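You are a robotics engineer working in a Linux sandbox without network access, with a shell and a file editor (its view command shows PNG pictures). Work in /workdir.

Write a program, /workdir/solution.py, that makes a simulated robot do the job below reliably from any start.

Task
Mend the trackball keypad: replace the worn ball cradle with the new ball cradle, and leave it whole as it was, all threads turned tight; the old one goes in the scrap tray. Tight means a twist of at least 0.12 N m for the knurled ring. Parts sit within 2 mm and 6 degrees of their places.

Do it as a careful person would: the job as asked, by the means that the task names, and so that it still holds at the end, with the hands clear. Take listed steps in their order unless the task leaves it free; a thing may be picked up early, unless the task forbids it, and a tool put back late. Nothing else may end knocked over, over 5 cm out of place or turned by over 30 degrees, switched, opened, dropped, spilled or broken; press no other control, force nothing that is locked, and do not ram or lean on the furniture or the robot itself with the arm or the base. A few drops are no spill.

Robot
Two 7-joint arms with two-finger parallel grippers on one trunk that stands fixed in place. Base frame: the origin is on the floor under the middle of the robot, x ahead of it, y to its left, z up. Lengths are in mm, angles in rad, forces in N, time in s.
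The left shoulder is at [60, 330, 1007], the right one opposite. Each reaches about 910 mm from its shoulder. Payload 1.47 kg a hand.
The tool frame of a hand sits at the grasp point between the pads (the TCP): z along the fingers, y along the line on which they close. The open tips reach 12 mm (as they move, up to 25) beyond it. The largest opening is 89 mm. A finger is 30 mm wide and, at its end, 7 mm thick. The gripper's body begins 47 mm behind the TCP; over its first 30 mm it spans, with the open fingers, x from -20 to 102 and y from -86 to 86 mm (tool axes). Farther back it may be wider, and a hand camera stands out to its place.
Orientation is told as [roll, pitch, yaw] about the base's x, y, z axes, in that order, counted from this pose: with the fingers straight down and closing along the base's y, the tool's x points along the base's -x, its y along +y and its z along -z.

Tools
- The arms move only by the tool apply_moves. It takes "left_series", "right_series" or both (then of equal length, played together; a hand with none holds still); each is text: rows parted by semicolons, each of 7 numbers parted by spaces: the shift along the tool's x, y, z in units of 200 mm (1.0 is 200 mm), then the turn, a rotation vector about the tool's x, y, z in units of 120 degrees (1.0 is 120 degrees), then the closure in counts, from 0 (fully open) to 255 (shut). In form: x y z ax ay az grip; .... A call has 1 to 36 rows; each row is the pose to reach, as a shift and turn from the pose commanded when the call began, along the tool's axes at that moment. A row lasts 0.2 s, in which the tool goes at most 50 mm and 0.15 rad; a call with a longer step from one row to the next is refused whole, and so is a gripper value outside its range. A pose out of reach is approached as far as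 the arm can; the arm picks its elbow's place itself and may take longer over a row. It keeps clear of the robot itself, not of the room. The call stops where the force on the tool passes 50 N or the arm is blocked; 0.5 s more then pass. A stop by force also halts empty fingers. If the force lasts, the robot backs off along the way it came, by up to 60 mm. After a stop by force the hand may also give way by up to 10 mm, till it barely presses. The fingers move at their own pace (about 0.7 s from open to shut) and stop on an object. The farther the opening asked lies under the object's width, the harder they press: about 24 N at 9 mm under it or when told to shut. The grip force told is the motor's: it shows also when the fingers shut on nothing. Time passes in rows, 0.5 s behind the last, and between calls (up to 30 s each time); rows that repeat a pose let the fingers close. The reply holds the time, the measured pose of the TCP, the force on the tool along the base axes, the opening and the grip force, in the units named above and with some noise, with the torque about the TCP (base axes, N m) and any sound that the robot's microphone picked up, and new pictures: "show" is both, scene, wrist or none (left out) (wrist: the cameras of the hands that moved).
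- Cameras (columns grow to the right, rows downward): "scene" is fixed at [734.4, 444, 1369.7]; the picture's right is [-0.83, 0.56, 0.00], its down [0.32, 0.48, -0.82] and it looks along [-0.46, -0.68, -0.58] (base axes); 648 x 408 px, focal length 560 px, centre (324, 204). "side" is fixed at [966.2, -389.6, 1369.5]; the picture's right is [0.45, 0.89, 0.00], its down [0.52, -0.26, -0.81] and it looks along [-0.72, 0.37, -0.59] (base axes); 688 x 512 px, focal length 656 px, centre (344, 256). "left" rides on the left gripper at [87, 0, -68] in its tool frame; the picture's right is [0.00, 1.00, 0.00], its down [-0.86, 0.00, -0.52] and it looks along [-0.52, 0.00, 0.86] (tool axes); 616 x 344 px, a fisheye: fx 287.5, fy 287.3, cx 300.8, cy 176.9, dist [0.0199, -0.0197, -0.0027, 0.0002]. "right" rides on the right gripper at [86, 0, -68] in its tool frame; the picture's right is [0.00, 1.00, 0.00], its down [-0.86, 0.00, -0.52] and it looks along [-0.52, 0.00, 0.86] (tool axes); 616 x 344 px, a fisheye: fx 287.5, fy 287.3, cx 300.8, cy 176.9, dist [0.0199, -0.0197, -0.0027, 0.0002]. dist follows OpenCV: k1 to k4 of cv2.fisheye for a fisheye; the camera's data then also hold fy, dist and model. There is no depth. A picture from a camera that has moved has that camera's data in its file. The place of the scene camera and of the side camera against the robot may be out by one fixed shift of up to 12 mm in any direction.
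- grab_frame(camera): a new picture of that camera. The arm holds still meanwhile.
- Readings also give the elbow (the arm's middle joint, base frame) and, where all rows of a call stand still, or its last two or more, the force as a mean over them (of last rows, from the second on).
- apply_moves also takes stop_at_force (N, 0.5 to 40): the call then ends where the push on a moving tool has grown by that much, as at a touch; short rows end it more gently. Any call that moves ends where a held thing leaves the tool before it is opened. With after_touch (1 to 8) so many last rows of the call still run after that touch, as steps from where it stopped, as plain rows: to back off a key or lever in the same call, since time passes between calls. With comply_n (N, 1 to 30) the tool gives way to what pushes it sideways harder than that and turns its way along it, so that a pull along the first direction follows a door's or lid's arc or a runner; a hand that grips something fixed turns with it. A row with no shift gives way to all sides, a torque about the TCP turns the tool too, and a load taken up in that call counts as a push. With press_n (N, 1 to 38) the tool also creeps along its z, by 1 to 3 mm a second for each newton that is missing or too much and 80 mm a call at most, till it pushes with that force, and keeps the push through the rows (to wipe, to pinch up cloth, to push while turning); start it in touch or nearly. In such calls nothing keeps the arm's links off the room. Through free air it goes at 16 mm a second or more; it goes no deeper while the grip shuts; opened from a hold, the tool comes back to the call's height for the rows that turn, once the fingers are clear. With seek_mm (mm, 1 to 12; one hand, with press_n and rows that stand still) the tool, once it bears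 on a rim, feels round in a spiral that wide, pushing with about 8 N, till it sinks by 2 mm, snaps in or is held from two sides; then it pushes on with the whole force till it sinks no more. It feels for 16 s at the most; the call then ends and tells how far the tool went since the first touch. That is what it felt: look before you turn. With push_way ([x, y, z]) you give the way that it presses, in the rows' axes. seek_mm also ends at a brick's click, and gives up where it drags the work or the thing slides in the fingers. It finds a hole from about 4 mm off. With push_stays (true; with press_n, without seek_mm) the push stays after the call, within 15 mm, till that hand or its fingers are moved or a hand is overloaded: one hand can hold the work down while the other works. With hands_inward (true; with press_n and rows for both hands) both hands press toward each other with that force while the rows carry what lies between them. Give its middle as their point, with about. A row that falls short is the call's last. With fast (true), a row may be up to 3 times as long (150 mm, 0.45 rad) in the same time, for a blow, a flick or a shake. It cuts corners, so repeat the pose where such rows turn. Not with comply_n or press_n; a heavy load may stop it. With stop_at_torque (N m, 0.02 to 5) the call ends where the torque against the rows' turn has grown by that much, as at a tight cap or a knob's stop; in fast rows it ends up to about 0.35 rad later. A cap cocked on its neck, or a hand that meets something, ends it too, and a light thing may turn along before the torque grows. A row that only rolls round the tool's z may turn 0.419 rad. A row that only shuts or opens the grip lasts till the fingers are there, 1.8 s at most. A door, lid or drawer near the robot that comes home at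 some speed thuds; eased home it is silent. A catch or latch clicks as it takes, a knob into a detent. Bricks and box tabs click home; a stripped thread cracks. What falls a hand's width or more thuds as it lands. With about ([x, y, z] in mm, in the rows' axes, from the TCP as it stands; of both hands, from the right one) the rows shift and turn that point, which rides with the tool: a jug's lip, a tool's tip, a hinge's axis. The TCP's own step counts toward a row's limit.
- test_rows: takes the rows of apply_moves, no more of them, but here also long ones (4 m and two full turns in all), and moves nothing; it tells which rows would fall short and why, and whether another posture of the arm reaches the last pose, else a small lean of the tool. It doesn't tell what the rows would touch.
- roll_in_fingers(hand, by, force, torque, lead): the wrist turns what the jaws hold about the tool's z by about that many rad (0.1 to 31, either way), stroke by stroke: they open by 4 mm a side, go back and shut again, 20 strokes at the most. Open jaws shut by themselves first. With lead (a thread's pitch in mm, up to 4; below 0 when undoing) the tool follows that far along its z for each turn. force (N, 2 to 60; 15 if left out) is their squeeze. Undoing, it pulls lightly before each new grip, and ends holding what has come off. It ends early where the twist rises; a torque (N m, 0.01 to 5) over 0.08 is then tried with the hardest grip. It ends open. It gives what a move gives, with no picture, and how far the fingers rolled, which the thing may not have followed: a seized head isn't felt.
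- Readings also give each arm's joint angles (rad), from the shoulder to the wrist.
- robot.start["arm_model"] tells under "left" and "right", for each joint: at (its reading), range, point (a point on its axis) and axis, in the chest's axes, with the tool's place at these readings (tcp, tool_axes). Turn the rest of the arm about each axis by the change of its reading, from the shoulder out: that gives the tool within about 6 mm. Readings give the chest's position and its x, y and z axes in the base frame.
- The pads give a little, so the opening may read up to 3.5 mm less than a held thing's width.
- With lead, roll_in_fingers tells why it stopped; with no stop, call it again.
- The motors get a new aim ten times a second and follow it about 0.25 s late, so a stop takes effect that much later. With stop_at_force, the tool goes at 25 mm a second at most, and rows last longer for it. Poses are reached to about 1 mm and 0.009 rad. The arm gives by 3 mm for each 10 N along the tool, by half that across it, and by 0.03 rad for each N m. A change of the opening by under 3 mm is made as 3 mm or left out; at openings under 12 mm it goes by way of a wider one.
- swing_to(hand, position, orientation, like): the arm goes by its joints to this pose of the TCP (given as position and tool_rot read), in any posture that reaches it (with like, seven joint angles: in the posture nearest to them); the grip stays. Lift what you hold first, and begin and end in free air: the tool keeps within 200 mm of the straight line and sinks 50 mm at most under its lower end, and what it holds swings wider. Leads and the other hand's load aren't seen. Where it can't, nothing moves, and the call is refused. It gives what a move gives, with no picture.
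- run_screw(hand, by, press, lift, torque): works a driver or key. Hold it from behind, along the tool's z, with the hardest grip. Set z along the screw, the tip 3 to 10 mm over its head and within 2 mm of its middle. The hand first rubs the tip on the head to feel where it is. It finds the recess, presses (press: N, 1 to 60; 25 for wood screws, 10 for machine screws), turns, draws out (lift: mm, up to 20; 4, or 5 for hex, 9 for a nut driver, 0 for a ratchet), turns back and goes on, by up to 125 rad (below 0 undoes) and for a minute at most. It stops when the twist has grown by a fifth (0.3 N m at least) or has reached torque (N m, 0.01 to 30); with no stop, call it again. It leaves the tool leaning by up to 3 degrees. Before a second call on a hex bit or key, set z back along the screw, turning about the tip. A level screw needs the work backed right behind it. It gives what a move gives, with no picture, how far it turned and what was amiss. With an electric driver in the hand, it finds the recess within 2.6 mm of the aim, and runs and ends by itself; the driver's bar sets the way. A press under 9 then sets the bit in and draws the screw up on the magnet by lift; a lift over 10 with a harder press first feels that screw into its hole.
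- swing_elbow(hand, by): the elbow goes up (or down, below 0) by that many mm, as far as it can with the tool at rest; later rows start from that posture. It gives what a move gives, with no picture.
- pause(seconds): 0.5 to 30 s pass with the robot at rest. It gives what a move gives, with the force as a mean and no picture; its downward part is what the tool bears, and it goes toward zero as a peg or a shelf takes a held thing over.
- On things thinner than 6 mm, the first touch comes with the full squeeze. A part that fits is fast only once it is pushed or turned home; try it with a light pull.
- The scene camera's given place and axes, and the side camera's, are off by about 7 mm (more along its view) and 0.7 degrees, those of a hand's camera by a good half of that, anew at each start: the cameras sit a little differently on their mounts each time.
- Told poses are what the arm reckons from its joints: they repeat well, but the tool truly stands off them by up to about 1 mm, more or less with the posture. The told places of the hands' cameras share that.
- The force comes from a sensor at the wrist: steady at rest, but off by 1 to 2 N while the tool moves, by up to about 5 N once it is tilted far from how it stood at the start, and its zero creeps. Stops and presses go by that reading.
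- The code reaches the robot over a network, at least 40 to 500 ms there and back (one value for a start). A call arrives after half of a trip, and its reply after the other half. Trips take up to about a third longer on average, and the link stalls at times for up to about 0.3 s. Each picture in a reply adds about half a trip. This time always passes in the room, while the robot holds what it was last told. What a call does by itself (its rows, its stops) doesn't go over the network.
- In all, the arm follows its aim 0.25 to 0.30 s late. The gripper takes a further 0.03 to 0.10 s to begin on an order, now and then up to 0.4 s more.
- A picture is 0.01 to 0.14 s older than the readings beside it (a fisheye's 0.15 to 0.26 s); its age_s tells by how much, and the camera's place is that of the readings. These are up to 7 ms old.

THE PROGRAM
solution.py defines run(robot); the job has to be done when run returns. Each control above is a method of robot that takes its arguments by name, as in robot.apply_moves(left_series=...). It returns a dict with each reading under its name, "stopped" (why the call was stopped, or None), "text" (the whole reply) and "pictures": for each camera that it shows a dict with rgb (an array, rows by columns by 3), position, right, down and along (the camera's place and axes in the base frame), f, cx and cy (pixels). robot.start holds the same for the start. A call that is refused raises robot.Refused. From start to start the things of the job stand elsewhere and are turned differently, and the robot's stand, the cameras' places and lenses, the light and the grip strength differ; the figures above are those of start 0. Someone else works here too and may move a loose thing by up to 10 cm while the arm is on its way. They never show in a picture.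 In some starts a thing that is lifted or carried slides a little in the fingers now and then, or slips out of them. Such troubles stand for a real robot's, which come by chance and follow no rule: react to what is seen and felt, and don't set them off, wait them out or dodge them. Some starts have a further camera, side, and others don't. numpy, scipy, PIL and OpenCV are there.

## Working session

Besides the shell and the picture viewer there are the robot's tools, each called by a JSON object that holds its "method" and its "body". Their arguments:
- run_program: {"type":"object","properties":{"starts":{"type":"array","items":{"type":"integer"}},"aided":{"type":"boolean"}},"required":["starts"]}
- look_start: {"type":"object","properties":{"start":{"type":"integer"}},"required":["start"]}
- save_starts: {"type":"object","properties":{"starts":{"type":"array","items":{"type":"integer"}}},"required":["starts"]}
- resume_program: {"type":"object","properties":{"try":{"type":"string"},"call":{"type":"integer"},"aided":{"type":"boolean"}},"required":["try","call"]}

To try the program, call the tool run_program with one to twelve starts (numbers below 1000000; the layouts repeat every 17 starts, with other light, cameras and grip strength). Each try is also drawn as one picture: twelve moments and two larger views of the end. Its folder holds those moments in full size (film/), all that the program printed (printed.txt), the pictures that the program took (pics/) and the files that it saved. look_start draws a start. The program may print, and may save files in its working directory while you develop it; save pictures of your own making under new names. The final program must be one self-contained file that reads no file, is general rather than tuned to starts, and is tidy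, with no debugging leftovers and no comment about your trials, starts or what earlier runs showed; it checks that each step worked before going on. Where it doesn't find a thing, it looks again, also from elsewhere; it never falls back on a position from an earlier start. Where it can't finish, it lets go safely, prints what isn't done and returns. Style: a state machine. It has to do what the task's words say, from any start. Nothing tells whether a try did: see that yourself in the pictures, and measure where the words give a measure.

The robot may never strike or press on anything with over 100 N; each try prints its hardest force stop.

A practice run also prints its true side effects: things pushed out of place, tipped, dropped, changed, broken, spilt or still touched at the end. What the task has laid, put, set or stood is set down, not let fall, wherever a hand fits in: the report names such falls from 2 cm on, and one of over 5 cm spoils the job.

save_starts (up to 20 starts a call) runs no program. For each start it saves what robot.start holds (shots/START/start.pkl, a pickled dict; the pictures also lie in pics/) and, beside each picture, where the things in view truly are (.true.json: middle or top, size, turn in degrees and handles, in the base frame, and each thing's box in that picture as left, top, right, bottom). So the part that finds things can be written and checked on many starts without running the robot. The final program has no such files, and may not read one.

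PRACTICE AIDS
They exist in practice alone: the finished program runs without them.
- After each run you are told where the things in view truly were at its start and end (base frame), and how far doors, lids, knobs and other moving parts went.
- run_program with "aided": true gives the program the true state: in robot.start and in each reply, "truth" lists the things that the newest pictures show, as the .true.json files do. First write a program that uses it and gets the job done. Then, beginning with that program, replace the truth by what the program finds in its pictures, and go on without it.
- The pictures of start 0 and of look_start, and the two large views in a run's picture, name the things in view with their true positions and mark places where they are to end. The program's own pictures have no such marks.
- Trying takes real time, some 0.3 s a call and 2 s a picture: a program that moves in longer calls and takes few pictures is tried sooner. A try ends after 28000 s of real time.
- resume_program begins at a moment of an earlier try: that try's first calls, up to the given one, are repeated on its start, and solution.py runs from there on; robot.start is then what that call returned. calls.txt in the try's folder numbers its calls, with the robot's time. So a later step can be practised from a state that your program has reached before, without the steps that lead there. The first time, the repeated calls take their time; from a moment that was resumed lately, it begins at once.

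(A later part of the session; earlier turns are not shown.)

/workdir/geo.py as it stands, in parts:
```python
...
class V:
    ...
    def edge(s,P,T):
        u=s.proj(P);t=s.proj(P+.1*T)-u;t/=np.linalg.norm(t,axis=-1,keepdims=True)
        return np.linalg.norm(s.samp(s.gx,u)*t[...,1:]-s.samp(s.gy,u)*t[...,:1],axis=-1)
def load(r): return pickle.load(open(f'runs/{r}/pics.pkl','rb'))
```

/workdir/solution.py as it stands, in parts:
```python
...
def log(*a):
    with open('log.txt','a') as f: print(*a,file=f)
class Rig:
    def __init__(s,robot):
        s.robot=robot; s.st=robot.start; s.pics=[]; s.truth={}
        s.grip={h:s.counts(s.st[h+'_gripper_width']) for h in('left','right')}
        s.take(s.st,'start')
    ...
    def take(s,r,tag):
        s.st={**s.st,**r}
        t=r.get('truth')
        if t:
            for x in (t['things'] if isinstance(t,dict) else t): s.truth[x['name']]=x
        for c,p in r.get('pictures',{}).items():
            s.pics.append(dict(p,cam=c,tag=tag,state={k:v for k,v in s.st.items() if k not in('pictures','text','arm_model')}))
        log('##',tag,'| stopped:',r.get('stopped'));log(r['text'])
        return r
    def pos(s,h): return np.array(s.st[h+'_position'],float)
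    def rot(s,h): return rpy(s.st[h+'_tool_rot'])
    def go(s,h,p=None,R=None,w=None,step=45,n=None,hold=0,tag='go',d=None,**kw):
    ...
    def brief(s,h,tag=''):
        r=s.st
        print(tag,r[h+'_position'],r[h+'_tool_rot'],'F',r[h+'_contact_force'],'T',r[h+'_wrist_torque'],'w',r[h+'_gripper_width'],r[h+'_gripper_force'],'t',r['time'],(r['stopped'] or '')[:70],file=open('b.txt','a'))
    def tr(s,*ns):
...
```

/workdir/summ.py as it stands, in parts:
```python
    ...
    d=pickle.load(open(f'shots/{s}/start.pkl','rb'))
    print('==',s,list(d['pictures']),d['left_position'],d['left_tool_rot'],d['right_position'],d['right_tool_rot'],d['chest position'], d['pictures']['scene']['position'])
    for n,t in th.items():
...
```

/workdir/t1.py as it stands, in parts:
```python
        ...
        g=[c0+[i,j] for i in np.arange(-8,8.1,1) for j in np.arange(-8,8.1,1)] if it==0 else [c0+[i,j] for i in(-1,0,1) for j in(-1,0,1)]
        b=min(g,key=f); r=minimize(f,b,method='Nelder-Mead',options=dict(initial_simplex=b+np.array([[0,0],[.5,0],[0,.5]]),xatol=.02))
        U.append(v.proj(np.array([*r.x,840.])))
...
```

View /workdir/v/a.png

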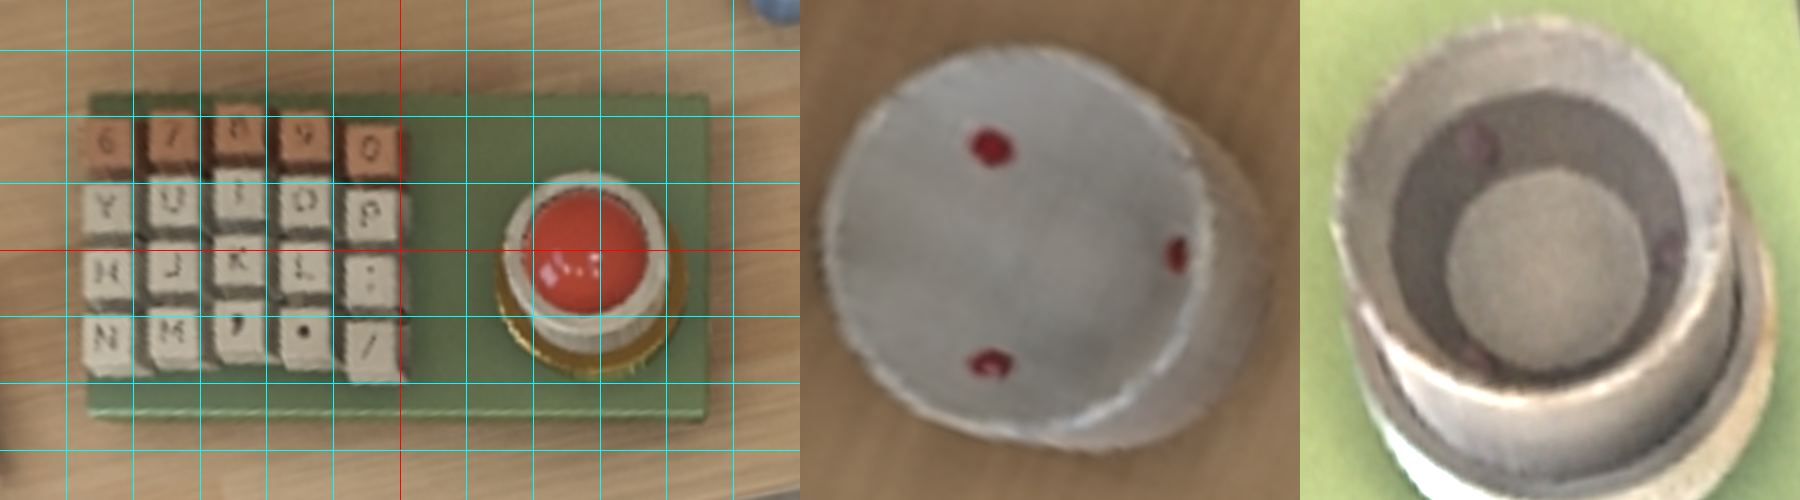

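```bash
cd /workdir; mkdir -p src; cat > src/1_model.py <<'E'
"""Mend the trackball keypad: swap its worn ball cradle for the new one.

The knurled ring is unscrewed, ring, collar and ball are laid aside, the worn cradle goes to the
scrap tray, and the stack is rebuilt on the new cradle. Everything is found with the hand cameras,
whose mounts are calibrated on the keypad itself. Lengths are in mm, angles in rad.
"""
from collections import namedtuple
from functools import cached_property

import cv2
import numpy as np
from scipy.optimize import least_squares, minimize
from scipy.spatial.transform import Rotation

UP = np.array([0.0, 0.0, 1.0])


# ---------------------------------------------------------------------------------------------
# What the things look like
# ---------------------------------------------------------------------------------------------

# An arc of a circle round a part's axis (or of a ball's outline). It spans `start` to `stop`
# degrees on either side of the direction toward the camera.
Arc = namedtuple("Arc", "radius height start stop sphere", defaults=(0, 180, False))

# held: opening read while it is gripped. grip: height of the fingertips over its foot.
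# seat: height of its foot over the bench when fitted. entry: how far over that it can first catch.
# edges: its outline when it lies free. shown: what stays visible of that on the keypad.
# faces: where it shows its colour.
Part = namedtuple("Part", "name colour radius height held grip seat entry edges shown faces")

RING = Part(
    "knurled ring", "brass", 27.3, 14.2, held=54.0, grip=2.5, seat=22.3, entry=30.0,
    edges=(Arc(27.2, 0, 0, 70), Arc(27.2, 14.2), Arc(22.0, 14.2)),
    shown=(Arc(27.2, 0, 0, 70), Arc(27.2, 14.2, 0, 110)),
    faces=(Arc(24.7, 14.2), Arc(27.2, 7, 0, 60)))
COLLAR = Part(
    "ball collar", "beige", 23.0, 24.6, held=42.3, grip=7.0, seat=26.0, entry=13.0,
    edges=(Arc(22.7, 0, 0, 70), Arc(21.3, 24.6, 90, 180), Arc(17.2, 24.6)),
    shown=(Arc(21.3, 24.6, 90, 180), Arc(17.2, 24.6, 0, 90)),
    faces=(Arc(19.3, 24.6), Arc(21.3, 13, 0, 60)))
BALL = Part(
    "tracking ball", "red", 17.0, 34.0, held=33.9, grip=14.5, seat=27.0, entry=3.0,
    edges=(Arc(17.0, 17, sphere=True),),
    shown=(Arc(17.0, 17, sphere=True),),
    faces=(Arc(13.0, 17, sphere=True), Arc(8.0, 17, sphere=True)))
NEW_CRADLE = Part(
    "new ball cradle", "white", 18.7, 15.8, held=37.2, grip=7.5, seat=22.0, entry=5.0,
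    edges=(Arc(18.5, 0, 0, 70), Arc(18.6, 15.8)),
    shown=(Arc(18.6, 15.8),),
    faces=(Arc(16.0, 14), Arc(8.0, 10)))
WORN_CRADLE = NEW_CRADLE._replace(name="worn ball cradle", colour="dark")

BEARING_RADIUS, BEARING_HEIGHT = 13.0, 11.0     # the three ruby bearings in a cradle
RING_TIGHT = 18.0                               # height of the ring's foot when screwed home
THREAD_PITCH = 2.0
TIGHT_TWIST, AIM_TWIST = 0.17, 0.25             # N m: least accepted, and aimed at

# The threaded neck that carries the stack: its place on the keypad and its outline.
NECK_AT = np.array([60.0, -12.0])
NECK_FOOT = Arc(22.8, 18, 0, 80)
NECK_BARE = (NECK_FOOT, Arc(22.8, 26, 100, 180), Arc(2.0, 22))
NECK_RADIUS = 23.0

# A flat rectangular thing: half its length and width, the height of its rim and of its floor.
Plate = namedtuple("Plate", "name colour half rim floor")
KEYPAD = Plate("keypad", "green", (95.0, 50.0), 18.0, 18.0)
SCRAP_TRAY = Plate("scrap tray", "red", (42.5, 37.5), 18.0, 4.0)
PARTS_DISH = Plate("parts dish", "blue", (42.5, 37.5), 18.0, 4.0)
TRAY_WALL = 5.5
KEYS = ((-92.0, 4.0), (-41.0, 41.0), 28.0)      # their span along and across the keypad, their top

BENCH_GUESS = 800.0                             # rough bench height; the true one is felt
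WOOD = np.float32([0.63, 0.52, 0.40])           # pictures are balanced to give the bench this colour

# Hue (degrees), saturation and value in a balanced picture, each as (from, to).
COLOURS = {
    "red": ((-25, 19), (0.42, 2), (0.16, 2)),
    "green": ((55, 160), (0.12, 2), (0.12, 2)),
    "blue": ((180, 250), (0.12, 2), (0.2, 2)),
    "brass": ((22, 62), (0.52, 2), (0.12, 2)),
    "beige": ((15, 65), (0.08, 0.29), (0.36, 2)),
    "white": ((-999, 999), (-1, 0.17), (0.36, 2)),
    "dark": ((-999, 999), (-1, 0.3), (0.07, 0.42)),
    "wood": ((22, 41), (0.22, 0.50), (0.38, 0.9)),
}


class Trouble(Exception):
    """A step didn't work out; it may be tried again."""


def unit(vector):
    return vector / np.linalg.norm(vector, axis=-1, keepdims=True)


def gap(a, b):
    """Level distance between places."""
    return np.linalg.norm(np.asarray(a)[..., :2] - np.asarray(b)[..., :2], axis=-1)


def at_height(place, z):
    return np.array([place[0], place[1], z], float)


def wrap(angle, period=2 * np.pi):
    return (angle + period / 2) % period - period / 2


def turned(xy, angle):
    c, s = np.cos(angle), np.sin(angle)
    return np.asarray(xy) @ np.array([[c, s], [-s, c]])


def grid(centre, half, step):
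    """A square of level places round a centre, as rows (y) by columns (x) by 2."""
    span = np.arange(-round(half / step), round(half / step) + 1) * step
    return np.stack(np.meshgrid(centre[0] + span, centre[1] + span), -1)


def with_height(xy, z):
    return np.concatenate([xy, np.broadcast_to(z, xy.shape[:-1])[..., None]], -1)


def raised(arcs, by):
    return tuple(arc._replace(height=arc.height + by) for arc in arcs)


def stack_edges(stack):
    """Outline of the neck with these parts on it, with heights over the bench."""
    if not stack:
        return NECK_BARE
    if COLLAR not in stack:
        return (NECK_FOOT,) + raised(stack[-1].shown, stack[-1].seat)
    upper = raised(COLLAR.shown, COLLAR.seat) + (Arc(17.0, BALL.seat + 17, 120, 180, True),)
    return upper + (raised(RING.shown, RING_TIGHT) if RING in stack else (NECK_FOOT,))


E
cat > src/2_vision.py <<'E'
# ---------------------------------------------------------------------------------------------
# Seeing
# ---------------------------------------------------------------------------------------------

class View:
    """A hand camera's picture. `mount` corrects the camera's told place (shift, then turn);
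    `screens` are sets of points whose hulls hide the scene: the fingers and what they hold."""

    def __init__(self, picture, mount, screens=()):
        self.picture, self.screens, self.masks = picture, screens, {}
        self.remount(mount)

    def remount(self, mount):
        told = np.array([self.picture[axis] for axis in ("right", "down", "along")], float).T
        self.axes = told @ Rotation.from_rotvec(mount[3:]).as_matrix()
        self.eye = np.array(self.picture["position"], float) + told @ mount[:3]

    def pixels(self, points):
        lens = self.picture
        ray = (points - self.eye) @ self.axes
        off_axis = np.hypot(ray[..., 0], ray[..., 1]) + 1e-9
        angle = np.arctan2(off_axis, ray[..., 2])
        bent = np.polyval([*lens["dist"][::-1], 1.0], np.minimum(angle, 1.3) ** 2) * angle / off_axis
        return np.stack([lens["cx"] + lens["f"] * bent * ray[..., 0],
                         lens["cy"] + lens["fy"] * bent * ray[..., 1]], -1)

    @staticmethod
    def sample(image, pixels, mode=cv2.INTER_LINEAR):
        return cv2.remap(image, pixels.astype(np.float32), None, mode)

    @cached_property
    def balanced(self):
        """The picture with light and colour cast taken out, judged by the bench's wood."""
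        rgb = np.asarray(self.picture["rgb"], np.float32) / 255
        hue, saturation, value = cv2.split(cv2.cvtColor(rgb, cv2.COLOR_RGB2HSV))
        wood = (hue > 10) & (hue < 55) & (saturation > 0.22) & (saturation < 0.6) & (value > 0.25)
        if wood.sum() < 2000:
            return rgb
        return rgb * (WOOD / np.median(rgb[wood], axis=0))

    @cached_property
    def hsv(self):
        hue, saturation, value = cv2.split(
            cv2.cvtColor(cv2.GaussianBlur(self.balanced, (0, 0), 0.8), cv2.COLOR_RGB2HSV))
        return np.where(hue > 300, hue - 360, hue), saturation, value

    @cached_property
    def slopes(self):
        lab = cv2.cvtColor(np.clip(self.balanced * 0.8, 0, 1), cv2.COLOR_RGB2Lab)
        lab = cv2.GaussianBlur(lab, (0, 0), 0.7)
        return cv2.Sobel(lab, -1, 1, 0) / 8, cv2.Sobel(lab, -1, 0, 1) / 8

    @cached_property
    def clear(self):
        """1 where the picture shows the scene, 0 on the hand and beyond the lens's circle."""
        rows, columns = np.indices(self.balanced.shape[:2])
        lens = self.picture
        clear = np.uint8(np.hypot(columns - lens["cx"], rows - lens["cy"]) < 1.04 * lens["f"])
        for screen in self.screens:
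            cv2.fillConvexPoly(clear, cv2.convexHull(np.int32(self.pixels(screen))), 0)
        return np.float32(clear)

    def mask(self, colour):
        """How well each pixel has this colour, from 0 to 1."""
        if colour not in self.masks:
            mask = 1.0
            for channel, (low, high), soft in zip(self.hsv, COLOURS[colour], (6, 0.06, 0.06)):
                mask = mask * np.clip(np.minimum(channel - low, high - channel) / soft + 0.5, 0, 1)
            self.masks[colour] = np.float32(mask)
        return self.masks[colour]

    def trace(self, arcs, feet, axis=UP, spacing=2.5):
        """Points and tangents of arcs, one row for each place of the part's foot."""
        feet = np.atleast_2d(feet)[:, None]
        toward = self.eye - feet
        near = unit(toward - (toward @ axis)[..., None] * axis)
        side = np.cross(axis, near)
        points, tangents = [], []
        for arc in arcs:
            span = np.radians(arc.stop - arc.start)
            count = max(3, round(arc.radius * span / spacing))
            angles = np.radians(arc.start) + span * (np.arange(count) + 0.5) / count
            angles = np.r_[-angles, angles][:, None]
            centre, first, radius = feet + arc.height * axis, near, arc.radius
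            if arc.sphere:
                sight = self.eye - centre
                share = radius / np.linalg.norm(sight, axis=-1, keepdims=True)
                centre, first = centre + sight * share ** 2, np.cross(side, unit(sight))
                radius = radius * np.sqrt(1 - share ** 2)
            points.append(centre + radius * (first * np.cos(angles) + side * np.sin(angles)))
            tangents.append(side * np.cos(angles) - first * np.sin(angles))
        return np.concatenate(points, 1), np.concatenate(tangents, 1)

    def edge_score(self, arcs, feet, axis=UP):
        """How sharply the picture changes across these arcs."""
        points, tangents = self.trace(arcs, feet, axis)
        pixels = self.pixels(points)
        along = unit(self.pixels(points + 0.1 * tangents) - pixels)
        right, down = (self.sample(slope, pixels, cv2.INTER_CUBIC) for slope in self.slopes)
        across = np.linalg.norm(right * along[..., 1:] - down * along[..., :1], axis=-1)
        return np.sqrt(across).mean(-1)

    def colour_score(self, part, feet, axis=UP):
        """How much more of a part's colour there is on its faces than round it."""
        top = part.edges[0] if part is BALL else Arc(part.radius, part.height, 90, 180)
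        around = [top._replace(radius=part.radius + 4)]
        if part is not BALL:
            around.append(Arc(part.radius + 4, 0, 0, 90))
        mask = self.mask(part.colour) * self.clear
        inside, outside = (self.sample(mask, self.pixels(self.trace(arcs, feet, axis, 7)[0])).mean(-1)
                           for arcs in (part.faces, around))
        return inside - outside


def climb(score, start, steps):
    """The nearest top of a score, and its value there."""
    simplex = np.vstack([start, start + np.diag(steps)])
    result = minimize(lambda x: -score(x), start, method="Nelder-Mead",
                      options={"initial_simplex": simplex, "xatol": 0.02, "fatol": 1e-3})
    return result.x, -result.fun


def fit_upright(view, arcs, foot, within):
    """Where an upright outline stands near `foot`, at that height, and how well it fits."""
    feet = with_height(grid(foot, within, 0.8).reshape(-1, 2), foot[2])
    best = feet[np.argmax(view.edge_score(arcs, feet))]
    xy, score = climb(lambda xy: view.edge_score(arcs, at_height(xy, foot[2]))[0], best[:2], [0.4, 0.4])
    return at_height(xy, foot[2]), score


def find_part(view, part, centre, within, support):
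    """The foot of a loose part round `centre`, or None. `support` gives the height it rests at."""
    places = grid(centre, within, 4.0).reshape(-1, 2)
    feet = with_height(places, support(places))
    tinted = cv2.dilate(view.mask(part.colour) * view.clear, np.ones((9, 9), np.uint8))
    on_top = view.pixels(view.trace(part.faces[:1], feet, spacing=30)[0])
    feet = feet[view.sample(tinted, on_top).mean(-1) > 0.6]
    if not len(feet):
        return None
    scores, best, found = view.colour_score(part, feet), 0.0, None
    for _ in range(5):
        index = np.argmax(scores)
        if scores[index] < 0.25:
            break
        foot, sharpness = fit_upright(view, part.edges, feet[index], 5)
        tint = view.colour_score(part, foot)[0]
        if tint > 0.4 and sharpness > 1.0 and tint * sharpness > best:
            best, found = tint * sharpness, foot
        scores[gap(feet, feet[index]) < part.radius] = 0
    return found


def bearing_angle(view, foot):
    """Direction of one of the new cradle's three bearings, or None if they don't show."""
    angles = np.linspace(0, 2 * np.pi, 120, endpoint=False)
    circle = np.c_[np.cos(angles), np.sin(angles), 0 * angles]
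    rings = foot + BEARING_HEIGHT * UP + (BEARING_RADIUS + np.arange(-3, 3.1))[:, None, None] * circle
    rgb = view.sample(view.balanced, view.pixels(rings))
    redness = ((rgb[..., 0] - rgb[..., 1]) / (rgb[..., 0] + rgb[..., 1] + 1e-6)).max(0)
    redness = np.where(redness > 0.15, redness, 0)
    if not redness.any():
        return None
    return np.angle(redness @ np.exp(3j * angles)) / 3


def plate_pattern(plate, xy):
    """Where a plate shows its colour and where it doesn't, in its own axes."""
    beyond = np.max(np.abs(xy) - plate.half, axis=-1)
    coloured, other = beyond < 0, (beyond > 3) & (beyond < 18)
    if plate is KEYPAD:
        keys, stack = on_keys(xy), gap(xy, NECK_AT) < 30
        coloured, other = coloured & ~keys & ~stack, other | keys
    return np.float32(coloured), np.float32(other)


def on_keys(xy):
    (x0, x1), (y0, y1), _ = KEYS
    return (xy[..., 0] > x0) & (xy[..., 0] < x1) & (xy[..., 1] > y0) & (xy[..., 1] < y1)


def match_plate(view, plate, centre, within, step, yaws, bench):
    """Best place (x, y, yaw) of a plate within a square, and its score from 0 to 1."""
    size = np.hypot(*plate.half) + 20
    places = grid(centre, within + size, step)
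    pixels = view.pixels(with_height(places, bench + plate.rim / 2))
    seen = view.sample(view.clear, pixels)
    tinted = view.sample(view.mask(plate.colour), pixels) * seen
    best = (None, 0.0)
    for yaw in yaws:
        shares = []
        for pattern in plate_pattern(plate, turned(grid((0, 0), size, step), -yaw)):
            area = np.maximum(cv2.matchTemplate(seen, pattern, cv2.TM_CCORR), 0.5 * pattern.sum())
            shares.append(cv2.matchTemplate(tinted, pattern, cv2.TM_CCORR) / area)
        scores = shares[0] - shares[1]
        row, column = np.unravel_index(np.argmax(scores), scores.shape)
        if scores[row, column] > best[1]:
            margin = round(size / step)
            best = (np.r_[places[row + margin, column + margin], yaw], scores[row, column])
    return best


def find_plate(view, plate, centre, within, bench):
    """Place (x, y, yaw) of a plate round `centre`, or None."""
    yaws = np.radians(np.arange(0, 360 if plate is KEYPAD else 180, 6))
    place, score = match_plate(view, plate, centre, within, 5.0, yaws, bench)
    if score < 0.5:
        return None
    place, score = match_plate(view, plate, place, 9, 1.5, place[2] + np.radians(np.arange(-6, 7)), bench)
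    return place if score > 0.62 else None


def calibrate(views, arcs, foot):
    """The camera's mount, from views of one upright outline that stands near `foot`.
    Returns it with the outline's place and the greatest misfit of a view (pixels)."""
    mount, height = np.zeros(6), UP * np.mean([arc.height for arc in arcs])
    spread = np.r_[[5.0] * 3, [0.008] * 3]
    for within in (16, 4, 2):
        marks = []
        for view in views:
            view.remount(mount)
            marks.append(view.pixels(fit_upright(view, arcs, foot, within)[0] + height))

        def misfit(x):
            errors = []
            for view, mark in zip(views, marks):
                view.remount(x[:6])
                errors.extend(view.pixels(at_height(x[6:], foot[2]) + height) - mark)
            return np.r_[errors, 0.3 * x[:6] / spread]

        result = least_squares(misfit, np.r_[mount, foot[:2]], x_scale=np.r_[spread, 5, 5], loss="soft_l1")
        mount, foot = result.x[:6], at_height(result.x[6:], foot[2])
    return mount, foot, np.abs(result.fun[:-6]).max()


E
cat > src/3_arm.py <<'E'
# ---------------------------------------------------------------------------------------------
# Moving
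# ---------------------------------------------------------------------------------------------

STRAIGHT_DOWN = np.diag([-1.0, 1.0, -1.0])
TIPS = 23.0                 # poses are those of the point between the fingertips, so far past the TCP
TIP_REACH = ([0, 20, 34, 42, 48, 55, 60, 70, 89], [24.4, 25.2, 24.8, 24, 23, 22.1, 21.1, 18.9, 12.3])
FULL_OPENING = 89.0
WRIST_BEHIND, WRIST_ASIDE, WRIST_REACH = 270.0, 76.0, 638.0
LEANS = np.radians([0, 3, 6, 9, 12, 15])
SWING = (0.25, 1.55)        # how far the hand may turn inward from the line shoulder - hand
FEEL = 0.7                  # mm a row where a touch is expected


def attitude(yaw, lean=0.0):
    """Tool axes with the fingers down, leaning outward about the line on which they close."""
    return Rotation.from_euler("yz", [-lean, yaw]).as_matrix() @ STRAIGHT_DOWN


def tip_excess(width):
    """How far the fingertips reach past the TIPS point at this opening."""
    return np.interp(width, *TIP_REACH) - TIPS


class Arm:
    """One arm with its gripper and its camera."""

    def __init__(self, robot, name):
        self.robot, self.name, self.reading = robot, name, robot.start
        self.side = 1 if name == "left" else -1
        self.shoulder = np.add(robot.start["chest position"], robot.start["arm_model"][name]["point"][0])
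        self.aim, self.aim_axes = self.point, self.axes
        self.opening = self.width
        self.mount, self.calibrated = np.zeros(6), False
        self.part = self.foot_in_hand = self.axis_in_hand = None

    # Readings

    def read(self, name):
        return np.array(self.reading[f"{self.name}_{name}"], float)

    @property
    def axes(self):
        return Rotation.from_euler("xyz", self.read("tool_rot")).as_matrix() @ STRAIGHT_DOWN

    @property
    def point(self):
        return self.read("position") + TIPS * self.axes[:, 2]

    @property
    def width(self):
        return float(self.read("gripper_width"))

    @property
    def twist(self):
        return self.read("wrist_torque")[2]

    @property
    def foot(self):
        """Where the foot of the held part is."""
        return self.point + self.axes @ self.foot_in_hand

    # Reach

    def yaw_at(self, place, swing=SWING[0]):
        return np.arctan2(*(np.asarray(place)[:2] - self.shoulder[:2])[::-1]) + self.side * swing

    def reaches(self, points, axes):
        wrist = points - WRIST_BEHIND * axes[:, 2] - self.shoulder
        along = wrist @ axes[:, 2]
        aside = np.sqrt(np.sum(wrist ** 2, axis=-1) - along ** 2) - WRIST_ASIDE
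        return np.hypot(along, aside) <= WRIST_REACH

    def lean_for(self, *poses):
        """The least lean with which the hand gets to all these (point, yaw), or None."""
        for lean in LEANS:
            if all(self.reaches(point, attitude(yaw, lean)) for point, yaw in poses):
                return lean
        return None

    # Motion

    def move(self, points, axes=None, step=40.0, turn_step=0.13, settle=0, show=False, **stops):
        """Go through points while turning to these axes. Returns whether a stop ended the way."""
        axes = self.aim_axes if axes is None else axes
        corners = np.vstack([self.aim, points])
        way = np.r_[0, np.cumsum(np.linalg.norm(np.diff(corners, axis=0), axis=1) + 1e-6)]
        turn = Rotation.from_matrix(self.aim_axes.T @ axes).as_rotvec()
        count = int(np.ceil(max(way[-1] / step, np.linalg.norm(turn) / turn_step)))
        shares = np.r_[np.arange(1, count + 1) / count, np.ones(settle)]
        poses = [(np.array([np.interp(share * way[-1], way, line) for line in corners.T]),
                  self.aim_axes @ Rotation.from_rotvec(share * turn).as_matrix()) for share in shares]
        for first in range(0, len(poses), 36):
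            if self.play(poses[first:first + 36], show and first + 36 >= len(poses), stops):
                return True
        return False

    def play(self, poses, show, stops):
        """One call of rows. Raises Trouble if the hand is hindered or loses what it holds."""
        closure = round(255 * np.clip(1 - self.opening / FULL_OPENING, 0, 1))
        origin, rows = self.aim - TIPS * self.aim_axes[:, 2], []
        for point, axes in poses:
            shift = (point - TIPS * axes[:, 2] - origin) @ self.aim_axes / 200
            turn = Rotation.from_matrix(self.aim_axes.T @ axes).as_rotvec() / np.radians(120)
            rows.append(" ".join(f"{value:.5f}" for value in (*shift, *turn)) + f" {closure}")
        self.reading = self.robot.apply_moves(
            **{f"{self.name}_series": ";".join(rows)}, show="wrist" if show else "none", **stops)
        self.aim, self.aim_axes = poses[-1]
        miss = self.point - self.aim
        miss_turn = Rotation.from_matrix(self.aim_axes.T @ self.axes).as_rotvec()
        stopped = bool(self.reading["stopped"])
        short = np.linalg.norm(miss) > 5 or np.linalg.norm(miss_turn) > 0.06
        # The pose that the robot holds as commanded is only known through the readings.
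        trust = 1.0 if stopped or short else 0.2 * (np.linalg.norm(self.read("contact_force")) < 2.5)
        self.aim = self.aim + trust * miss
        self.aim_axes = self.aim_axes @ Rotation.from_rotvec(trust * miss_turn).as_matrix()
        if self.part and self.width < self.part.held - 5:
            name, self.part = self.part.name, None
            raise Trouble(f"the {name} slipped out of the fingers")
        if (stopped and not stops) or (short and not stopped):
            raise Trouble(f"the {self.name} hand didn't get to its aim")
        return stopped

    def align(self, point, axes=None):
        """Go to a point, and correct what the readings show to be left."""
        self.move(point, axes, step=10)
        for _ in range(3):
            miss = at_height(point - self.point, 0)
            if np.linalg.norm(miss) < 0.35:
                break
            self.move(self.aim + 0.7 * miss)

    def feel(self, by, force=2.0):
        """Creep up or down. Returns whether the hand met something."""
        return self.move(self.aim + by * UP, step=FEEL, stop_at_force=force)

    def set_opening(self, width):
        self.opening = min(width, FULL_OPENING)
        self.move(self.aim, settle=1)

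    def squeeze(self, part):
        """Shut the fingers. Returns whether they have found this part's width."""
        self.set_opening(part.held - 10)
        return abs(self.width - part.held) < 2.5

    def hold(self, part, foot, axis=UP):
        """Note that the shut fingers hold this part, which they have centred between them."""
        self.part, self.axis_in_hand = part, axis @ self.axes
        self.foot_in_hand = (foot - self.point) @ self.axes * [1, 0, 1]

    def release(self, spare=9.0):
        self.part = None
        self.set_opening(self.width + spare)

    # Pictures

    def look(self, points=None, axes=None, step=40.0):
        self.move(self.aim if points is None else points, axes, step, settle=2, show=True)
        return self.view(self.reading["pictures"][self.name])

    def view(self, picture):
        half, reach = self.width / 2, tip_excess(self.width) + 3
        finger = [(x, y, z) for x in (-18, 18) for y, z in
                  ((half - 3, reach), (half + 11, reach), (half - 3, -40), (half + 32, -36), (95, -75), (0, -95))]
        screens = [self.point + (np.array(finger) * [1, side, 1]) @ self.axes.T for side in (1, -1)]
        view = View(picture, self.mount, screens)
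        if self.part:
            hull = [Arc(self.part.radius + 4, height) for height in (0, self.part.height)]
            screens.append(view.trace(hull, self.foot, self.axes @ self.axis_in_hand)[0][0])
        return view

    def sight_in_hand(self, view):
        """Measure how the held part sits. Returns its foot in the hand and the change in its tilt."""
        part, axes, point = self.part, self.axes, self.point

        def score(shifts, pitch):
            axis = Rotation.from_rotvec([0, np.radians(pitch), 0]).apply(self.axis_in_hand)
            feet = middle - axis * part.height / 2 + np.insert(np.atleast_2d(shifts), 1, 0, axis=1)
            return view.edge_score(part.edges, point + feet @ axes.T, axes @ axis), feet

        middle = self.foot_in_hand + self.axis_in_hand * part.height / 2
        shifts = grid((0, 0), 12, 1.0).reshape(-1, 2)
        pitches = [0.0] if part is BALL else np.arange(-30.0, 31, 5)
        scores = np.array([score(shifts, pitch)[0] for pitch in pitches])
        row, column = np.unravel_index(np.argmax(scores), scores.shape)
        best, _ = climb(lambda x: score(x[:2], x[2] * (part is not BALL))[0][0],
                        np.r_[shifts[column], pitches[row]], [0.5, 0.5, 1.5])
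        pitch = best[2] * (part is not BALL)
        return score(best[:2], pitch)[1][0], np.radians(pitch)


E
cat > src/4_job.py <<'E'
# ---------------------------------------------------------------------------------------------
# The job
# ---------------------------------------------------------------------------------------------

ASIDE, NECK = "a free spot on the bench", "the keypad's neck"
STEPS = ((RING, ASIDE), (COLLAR, ASIDE), (BALL, PARTS_DISH), (WORN_CRADLE, SCRAP_TRAY),
         (NEW_CRADLE, NECK), (BALL, NECK), (COLLAR, NECK), (RING, NECK))
TRIES = 8                   # for each step

# Heights over the bench
CARRY = 42.0                # of a carried part's foot
OVER_STACK = 66.0           # the same where it passes the ball
TRAVEL = 76.0               # of empty fingertips
OVERVIEW = 210.0
PARKED = 300.0

# Offsets from the aim that are tried in turn when a part catches on a rim
PROBES = [np.zeros(3)] * 2 + [radius * np.array([np.cos(angle), np.sin(angle), 0])
                              for radius in (0.9, 1.7) for angle in np.radians([0, 180, 60, 240, 120, 300])]


class Repair:
    """The state machine. Each state is a method that returns the next one."""

    def __init__(self, robot):
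        self.robot = robot
        self.arms = [Arm(robot, "right"), Arm(robot, "left")]
        self.arm = self.arms[0]
        self.bench, self.bench_felt = BENCH_GUESS, False
        self.plates = {}                                # plate: (x, y, yaw)
        self.neck = None                                # the neck's axis, at the bench's height
        self.stack = [WORN_CRADLE, BALL, COLLAR, RING]  # what is on the neck
        self.loose = {}                                 # part: where its foot was last known
        self.screwed = True
        self.steps = list(STEPS)
        self.failures = 0
        self.spot = self.place_yaw = self.lean = self.glance = None

    def run(self):
        state = self.survey
        while state:
            try:
                state = state()
            except (Trouble, self.robot.Refused) as trouble:
                print(f"{state.__name__}: {trouble}")
                self.failures += 1
                if state == self.give_up:
                    return
                state = self.recover if self.failures < TRIES else self.give_up

    # States

    def survey(self):
        """Find the keypad, and feel the height of the bench."""
        first_views = [arm.view(self.robot.start["pictures"][arm.name]) for arm in self.arms]
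        self.park(self.arms[1])
        for view in first_views if not self.failures else ():
            self.note_plate(KEYPAD, find_plate(view, KEYPAD, view.eye + [200, 0, 0], 400, self.bench))
        if KEYPAD not in self.plates:
            self.search_plate(KEYPAD)
        arm = self.arm
        spot = self.free_spot(self.overview(self.neck), self.neck, [arm])
        arm.opening = 48.0
        axes = attitude(arm.yaw_at(spot))
        self.travel(at_height(spot, self.bench + 60), axes)
        if arm.move(spot + 10 * UP, step=5, stop_at_force=3):
            arm.move(arm.aim + 4 * UP)
        if not arm.feel(-50):
            raise Trouble("the bench wasn't felt")
        self.bench, self.bench_felt = arm.point[2] - tip_excess(arm.width), True
        self.neck[2] = self.bench
        return self.plan

    def plan(self):
        """Choose what comes next."""
        if not self.steps:
            return self.inspect if self.screwed else self.tighten
        return self.unscrew if self.screwed and self.steps[0][0] is RING else self.fetch

    def unscrew(self):
        """Undo the ring stroke by stroke, till a light pull shows that it is free."""
        arm, (low, high), lean = self.take_ring_station()
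        turn = 0.0
        while turn < 30:
            rise = min(turn * THREAD_PITCH / (2 * np.pi), RING.seat - RING_TIGHT)
            self.regrip_ring(RING_TIGHT + rise, low, lean)
            lead = (high - low) * THREAD_PITCH / (2 * np.pi)
            arm.move(arm.aim + lead * UP, attitude(high, lean), turn_step=0.13 if turn else 0.06)
            turn += high - low
            if turn > 12:
                start = arm.aim
                if not arm.feel(5, force=2.5):
                    arm.move(start, step=FEEL, stop_at_force=2)
                    arm.release()
                    self.screwed = False
                    return self.plan
                arm.move(start, step=2)
        raise Trouble("the ring doesn't come off")

    def fetch(self):
        """Look at where the part is to go, then find it and take it."""
        part, goal = self.steps[0]
        if part not in self.stack and part not in self.loose:
            self.search_part(part)
        source = self.neck if part in self.stack else self.loose[part]
        self.spot = None
        if goal is ASIDE:
            self.use(self.best_arm(source))
            target = self.spot = self.free_spot(self.overview(source), source, [self.arm])
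        else:
            if goal is not NECK and goal not in self.plates:
                self.search_plate(goal)
            target = self.neck if goal is NECK else self.plates[goal]
            both = self.best_arm(source, target)
            self.use(both or self.best_arm(source))
            if not both:
                target = self.spot = self.free_spot(self.overview(source), source, self.arms)
            elif goal is NECK:
                target = self.sight_neck()
        foot, view = self.sight_part(part)
        yaw, self.place_yaw, self.lean = self.choose_grip(part, foot, view, target, goal)
        self.grasp(part, foot, yaw)
        return self.insert if goal is NECK and self.spot is None else self.set_down

    def set_down(self):
        """Carry the held part to its free spot or its tray, and set it down there."""
        arm, (part, goal) = self.arm, self.steps[0]
        axes = attitude(self.place_yaw, self.lean)
        if self.spot is not None:
            target = self.spot
            self.check_hold(self.carry(target, axes))
        else:
            for _ in range(3):
                target = at_height(self.plates[goal], self.bench + goal.floor)
                view = self.carry(target, axes)
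                if not self.note_plate(goal, find_plate(view, goal, target, 130, self.bench)):
                    del self.plates[goal]
                    raise Trouble(f"the {goal.name} has gone")
                if gap(self.plates[goal], target) < 15:
                    break
            target = at_height(self.plates[goal], target[2])
            self.check_hold(view)
        self.lower(target, axes)
        if self.spot is not None and goal is not ASIDE:
            return self.plan
        return self.verify

    def insert(self):
        """Carry the held part to the neck and feel it into its seat."""
        arm, part = self.arm, self.steps[0][0]
        axes = attitude(self.place_yaw, self.lean)
        seat = self.neck + part.seat * UP
        view = self.carry(seat, axes)
        keypad = find_plate(view, KEYPAD, self.plates[KEYPAD], 30, self.bench)
        if keypad is None or gap(self.neck_of(keypad), self.neck) > 7:
            raise Trouble("the keypad has been moved")
        if abs(self.check_hold(view)) > np.radians(4):
            raise Trouble(f"the {part.name} has tilted in the fingers")
        hand = seat - axes @ arm.foot_in_hand
        height = min(part.entry + 2, arm.foot[2] - seat[2])
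        if arm.move(hand + height * UP, axes, step=3, stop_at_force=3):
            raise Trouble(f"the {part.name} met something over its seat")
        for probe in PROBES:
            arm.align(hand + probe + height * UP, axes)
            arm.feel(-height - 2.5)
            height = arm.foot[2] - seat[2]
            if height < 1.8:
                arm.release()
                return self.verify
            arm.move(arm.aim + 2 * UP, step=1)
            height += 2
        raise Trouble(f"the {part.name} doesn't go into its seat")

    def verify(self):
        """See that the part has ended where it was to go."""
        part, goal = self.steps[0]
        foot, view = self.sight_part(part) if goal is not NECK else (None, None)
        if goal is NECK:
            if not self.is_seated(part, part.seat):
                raise Trouble(f"the {part.name} doesn't sit right")
            self.stack.append(part)
            del self.loose[part]
        elif goal is not ASIDE and not self.is_in(goal, foot, view):
            raise Trouble(f"the {part.name} isn't in the {goal.name}")
        self.steps.pop(0)
        self.failures = 0
        return self.plan

    def tighten(self):
        """Run the ring down its thread, then creep on till the wrist reads the twist aimed at."""
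        arm, (low, high), lean = self.take_ring_station()
        lead = THREAD_PITCH / (2 * np.pi)
        turn, met = 0.0, False
        while not met:
            if turn > 32:
                raise Trouble("the ring doesn't get tight")
            height = max(RING.seat - turn * lead, RING_TIGHT)
            self.regrip_ring(height, high, lean)
            met = arm.move(arm.aim - (high - low) * lead * UP, attitude(low, lean),
                           turn_step=0.13 if turn < 8 and not self.failures else 0.05, stop_at_torque=0.1)
            turn += high - low
        rest = self.regrip_ring(RING_TIGHT, high, lean)
        twists = [0.0]
        for yaw in np.arange(high, high - 0.8, -0.03)[1:]:
            arm.move(arm.aim, attitude(yaw, lean))
            twists.append(arm.twist - rest)
            if min(twists[-2:]) >= AIM_TWIST or twists[-1] > 1.4 * AIM_TWIST:
                break
        arm.release()
        if min(twists[-2:]) < TIGHT_TWIST:
            raise Trouble("the ring doesn't hold its twist")
        if not self.is_seated(RING, RING_TIGHT):
            raise Trouble("the ring is tight before it is down")
        print(f"The ring is tight at {twists[-1]:.2f} N m.")
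        self.screwed, self.failures = True, 0
        return self.plan

    def inspect(self):
        """See that the worn cradle is still in the scrap tray, and take the hands away."""
        self.use(self.best_arm(self.loose[WORN_CRADLE]))
        foot, view = self.sight_part(WORN_CRADLE)
        if not self.is_in(SCRAP_TRAY, foot, view):
            self.steps.append((WORN_CRADLE, SCRAP_TRAY))
            return self.plan
        self.park(self.arm)
        print("The keypad is mended, and the worn cradle is in the scrap tray.")
        return None

    def recover(self):
        """Get back to an empty, raised hand."""
        self.let_go()
        return self.plan if self.bench_felt else self.survey

    def give_up(self):
        for part, goal in self.steps:
            print(f"Not done: the {part.name} to {getattr(goal, 'name', goal)}.")
        if self.steps or not self.screwed:
            print("Not done: tightening the ring on the mended keypad.")
        else:
            print("Not done: the last look at the scrap tray.")
        self.let_go()
        self.park(self.arm)
        return None

    # What is known of the bench

    def neck_of(self, keypad):
        return at_height(keypad[:2] + turned(NECK_AT, keypad[2]), self.bench)

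    def note_plate(self, plate, place):
        if place is not None:
            self.plates[plate] = place
            if plate is KEYPAD:
                self.neck = self.neck_of(place)
        return place is not None

    def on_plate(self, plate, places):
        """Places in a plate's own axes, and how far they are beyond its edge."""
        place = self.plates[plate]
        own = turned(places[..., :2] - place[:2], -place[2])
        return own, np.max(np.abs(own) - plate.half, axis=-1)

    def support(self, places, part=None):
        """Height of what is under these places, for a finger, or for the middle of a part."""
        heights = np.zeros(places.shape[:-1])
        for plate in self.plates:
            own, beyond = self.on_plate(plate, places)
            heights[beyond < 0] = plate.rim
            heights[beyond < -TRAY_WALL] = plate.floor
            if plate is KEYPAD:
                heights[on_keys(own)] = KEYS[2]
        heights[gap(places, self.neck) < NECK_RADIUS] = part.seat if part else COLLAR.seat
        if not part:
            for other, foot in self.loose.items():
                heights[gap(places, foot) < other.radius] = foot[2] - self.bench + other.height
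        return self.bench + heights

    def is_in(self, tray, foot, view):
        self.note_plate(tray, find_plate(view, tray, foot, 60, self.bench))
        return tray in self.plates and self.on_plate(tray, foot)[1] < -15

    def free_spot(self, view, near, arms):
        """The nearest bare spot that has room for a part and the fingers, and that these arms reach.
        It lies no deeper than the neck, which keeps the hand off what stands behind the keypad."""
        step = 4.0
        places = with_height(grid(near, 340, step), self.bench)
        bare = view.sample(view.mask("wood") * view.clear, view.pixels(places)) > 0.4
        room = cv2.distanceTransform(np.pad(np.uint8(bare), 1), cv2.DIST_L2, 5)[1:-1, 1:-1] * step
        good = (places[..., 0] < self.neck[0] + 10) & (gap(places, self.neck) > 105)
        for arm in arms:
            good &= arm.reaches(places + (TRAVEL + 10) * UP, STRAIGHT_DOWN)
        for foot in self.loose.values():
            good &= gap(places, foot) > 95
        good &= room > 42
        if not good.any():
            raise Trouble("there is no free spot on the bench")
        cost = np.where(good, gap(places, near) + 6 * np.maximum(62 - room, 0), np.inf)
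        return places[np.unravel_index(np.argmin(cost), cost.shape)]

    # Choosing arms and grips

    def best_arm(self, *places):
        """The arm that works best at all these places, or None if no arm reaches them all."""
        costs = {}
        for arm in self.arms:
            lean = arm.lean_for(*[(at_height(place, self.bench + TRAVEL + 5), arm.yaw_at(place, 0.5))
                                  for place in places])
            if lean is not None:
                costs[arm] = lean + 0.12 * (arm is not self.arms[0]) + 0.05 * (arm is not self.arm)
        if not costs and len(places) == 1:
            raise Trouble("a thing lies out of reach")
        return min(costs, key=costs.get, default=None)

    def use(self, arm):
        """Go on with this arm, its camera calibrated and the other arm out of its way."""
        if arm is not self.arm:
            self.park(self.arm)
            self.arm = arm
        if not arm.calibrated:
            self.calibrate_camera()

    def choose_grip(self, part, foot, view, target, goal):
        """Yaw at the grasp, yaw at the target and lean, so that the fingers have room at both
        and the new cradle's bearings end as the worn one's were."""
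        arm, choices = self.arm, []
        to_plate = self.spot is None and goal is not NECK
        bearings = bearing_angle(view, foot) if part is NEW_CRADLE and self.spot is None else None
        swings = np.arange(SWING[0], SWING[1] + 0.01, 0.05)
        place_yaws = np.array([arm.yaw_at(target, swing) for swing in swings])
        for swing in swings:
            yaw = arm.yaw_at(foot, swing)
            cost = swing + 0.5 * self.crowding(part, foot, yaw, view)
            place_costs = swings.copy()
            if bearings is not None:
                place_costs += 20 * np.abs(wrap(bearings + place_yaws - yaw - self.plates[KEYPAD][2], 2 * np.pi / 3))
            if to_plate:
                place_costs += 3 * np.abs(wrap(place_yaws + np.pi / 2 - self.plates[goal][2], np.pi))
            place_yaw = place_yaws[np.argmin(place_costs)]
            top = OVER_STACK + part.grip
            lean = arm.lean_for((at_height(foot, self.bench + top), yaw),
                                (at_height(target, self.bench + top), place_yaw))
            if lean is not None:
                choices.append((cost + place_costs.min() + 4 * lean, yaw, place_yaw, lean))
        if not choices:
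            raise Trouble(f"no grip on the {part.name} reaches its goal")
        return min(choices)[1:]

    def crowding(self, part, foot, yaw, view):
        """How much stands where the open fingers come down round a part."""
        if part in self.stack:
            return 0.0
        pads = np.array([(x, side * (part.radius + y)) for x in (-16, 0, 16) for y in (3, 9, 16) for side in (-1, 1)])
        places = foot[:2] + turned(pads, yaw)
        crowding = np.sum(self.support(places) > foot[2] + part.grip - 1.5)
        if foot[2] < self.bench + 2:
            pixels = view.pixels(with_height(places, self.bench)[None])
            crowding += 0.2 * np.sum(view.sample((1 - view.mask("wood")) * view.clear, pixels))
        return crowding

    # Looking

    def viewpoint(self, place, height, swing=SWING[0]):
        """A pose over a place, drawn toward the shoulder as far as the reach demands."""
        arm, point = self.arm, at_height(place, self.bench + height)
        inward = unit(at_height(arm.shoulder - point, 0))
        yaw = arm.yaw_at(point, swing)
        while arm.lean_for((point, yaw)) is None:
            point = point + 10 * inward
        return point, attitude(yaw, arm.lean_for((point, yaw)))

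    def close_up(self, place, height=TRAVEL, swing=SWING[0]):
        self.arm.opening = max(self.arm.opening, 66.0)
        return self.travel(*self.viewpoint(place, height, swing), look=True)

    def overview(self, place):
        """A view from high up, on the robot's side of a place."""
        depth = place[0] if self.neck is None else min(place[0], self.neck[0])
        return self.close_up((max(depth - 70, 330), place[1]), OVERVIEW)

    def sweep(self, around):
        """Overviews of more and more of the bench, starting at a place."""
        for shift in (0, -120, 120, -300, 300, -480, 480):
            place = np.array([around[0], np.clip(around[1] + shift, -560, 560)])
            if self.arm.side * place[1] < -230:
                self.park(self.arm)
                self.arm = self.arms[self.arm is self.arms[0]]
            yield self.overview(place)

    def search_plate(self, plate):
        for view in self.sweep(self.neck if self.neck is not None else (430, -50)):
            if self.note_plate(plate, find_plate(view, plate, view.eye + [170, 0, 0], 360, self.bench)):
                return
        raise Trouble(f"the {plate.name} isn't to be seen")

    def search_part(self, part):
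        for view in self.sweep(self.loose.get(part, self.neck)):
            foot = find_part(view, part, view.eye + [150, 0, 0], 340, lambda xy: self.support(xy, part))
            if foot is not None:
                self.loose[part] = foot
                return
        raise Trouble(f"the {part.name} isn't to be seen")

    def sight_keypad(self):
        """A close view of the neck, taken again if the keypad isn't where it was."""
        for _ in range(4):
            expected = self.neck
            view = self.close_up(expected)
            if not self.note_plate(KEYPAD, find_plate(view, KEYPAD, self.plates[KEYPAD], 120, self.bench)):
                self.search_plate(KEYPAD)
            elif gap(self.neck, expected) < 20:
                return view
        raise Trouble("the keypad isn't where it was seen")

    def sight_neck(self):
        """Measure the neck's axis by what stands on it."""
        self.glance = self.sight_keypad()
        stack = [part for part in self.stack if self.screwed or part is not RING]
        arcs = stack_edges(stack)
        if RING in self.stack and not self.screwed:
            arcs = arcs[:-1] + raised(RING.shown, RING.seat)
        neck, sharpness = fit_upright(self.glance, arcs, self.neck, 10)
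        if sharpness < 1.0:
            raise Trouble("the neck doesn't look as it should")
        self.neck = neck
        return neck

    def sight_part(self, part):
        """The part's foot, measured from close over it, and that view."""
        if part in self.stack:
            return self.sight_neck() + part.seat * UP, self.glance
        for _ in range(4):
            expected = self.loose[part]
            view = self.close_up(expected, max(expected[2] - self.bench + part.height + 22, 50))
            foot = find_part(view, part, expected, 130, lambda xy: self.support(xy, part))
            if foot is None:
                self.search_part(part)
            else:
                self.loose[part] = foot
                if gap(foot, expected) < 8:
                    return foot, view
        raise Trouble(f"the {part.name} isn't where it was seen")

    def is_seated(self, part, height):
        """Whether the part stands upright on the neck's axis at this height."""
        seat = self.neck + height * UP
        foot, sharpness = fit_upright(self.close_up(seat), part.shown, seat, 6)
        return sharpness > 1.0 and gap(foot, seat) < 2.0

    def calibrate_camera(self):
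        """Find the camera's true mount from views of the neck with the hand turned and shifted."""
        self.sight_keypad()
        stations = (((0, 0), TRAVEL, SWING[0]), ((0, 0), TRAVEL, 0.9), ((0, 0), TRAVEL, SWING[1]),
                    ((-30, 0), 170, SWING[1]), ((-30, 60), 170, SWING[0]), ((-30, -60), 170, SWING[0]),
                    ((0, 0), TRAVEL + 25, SWING[0]))
        views = [self.close_up(self.neck[:2] + shift, height, swing) for shift, height, swing in stations]
        mount, neck, misfit = calibrate(views, stack_edges(self.stack), self.neck)
        if misfit > 2.0:
            raise Trouble("the views of the keypad don't agree")
        self.arm.mount, self.arm.calibrated, self.neck = mount, True, neck

    def check_hold(self, view):
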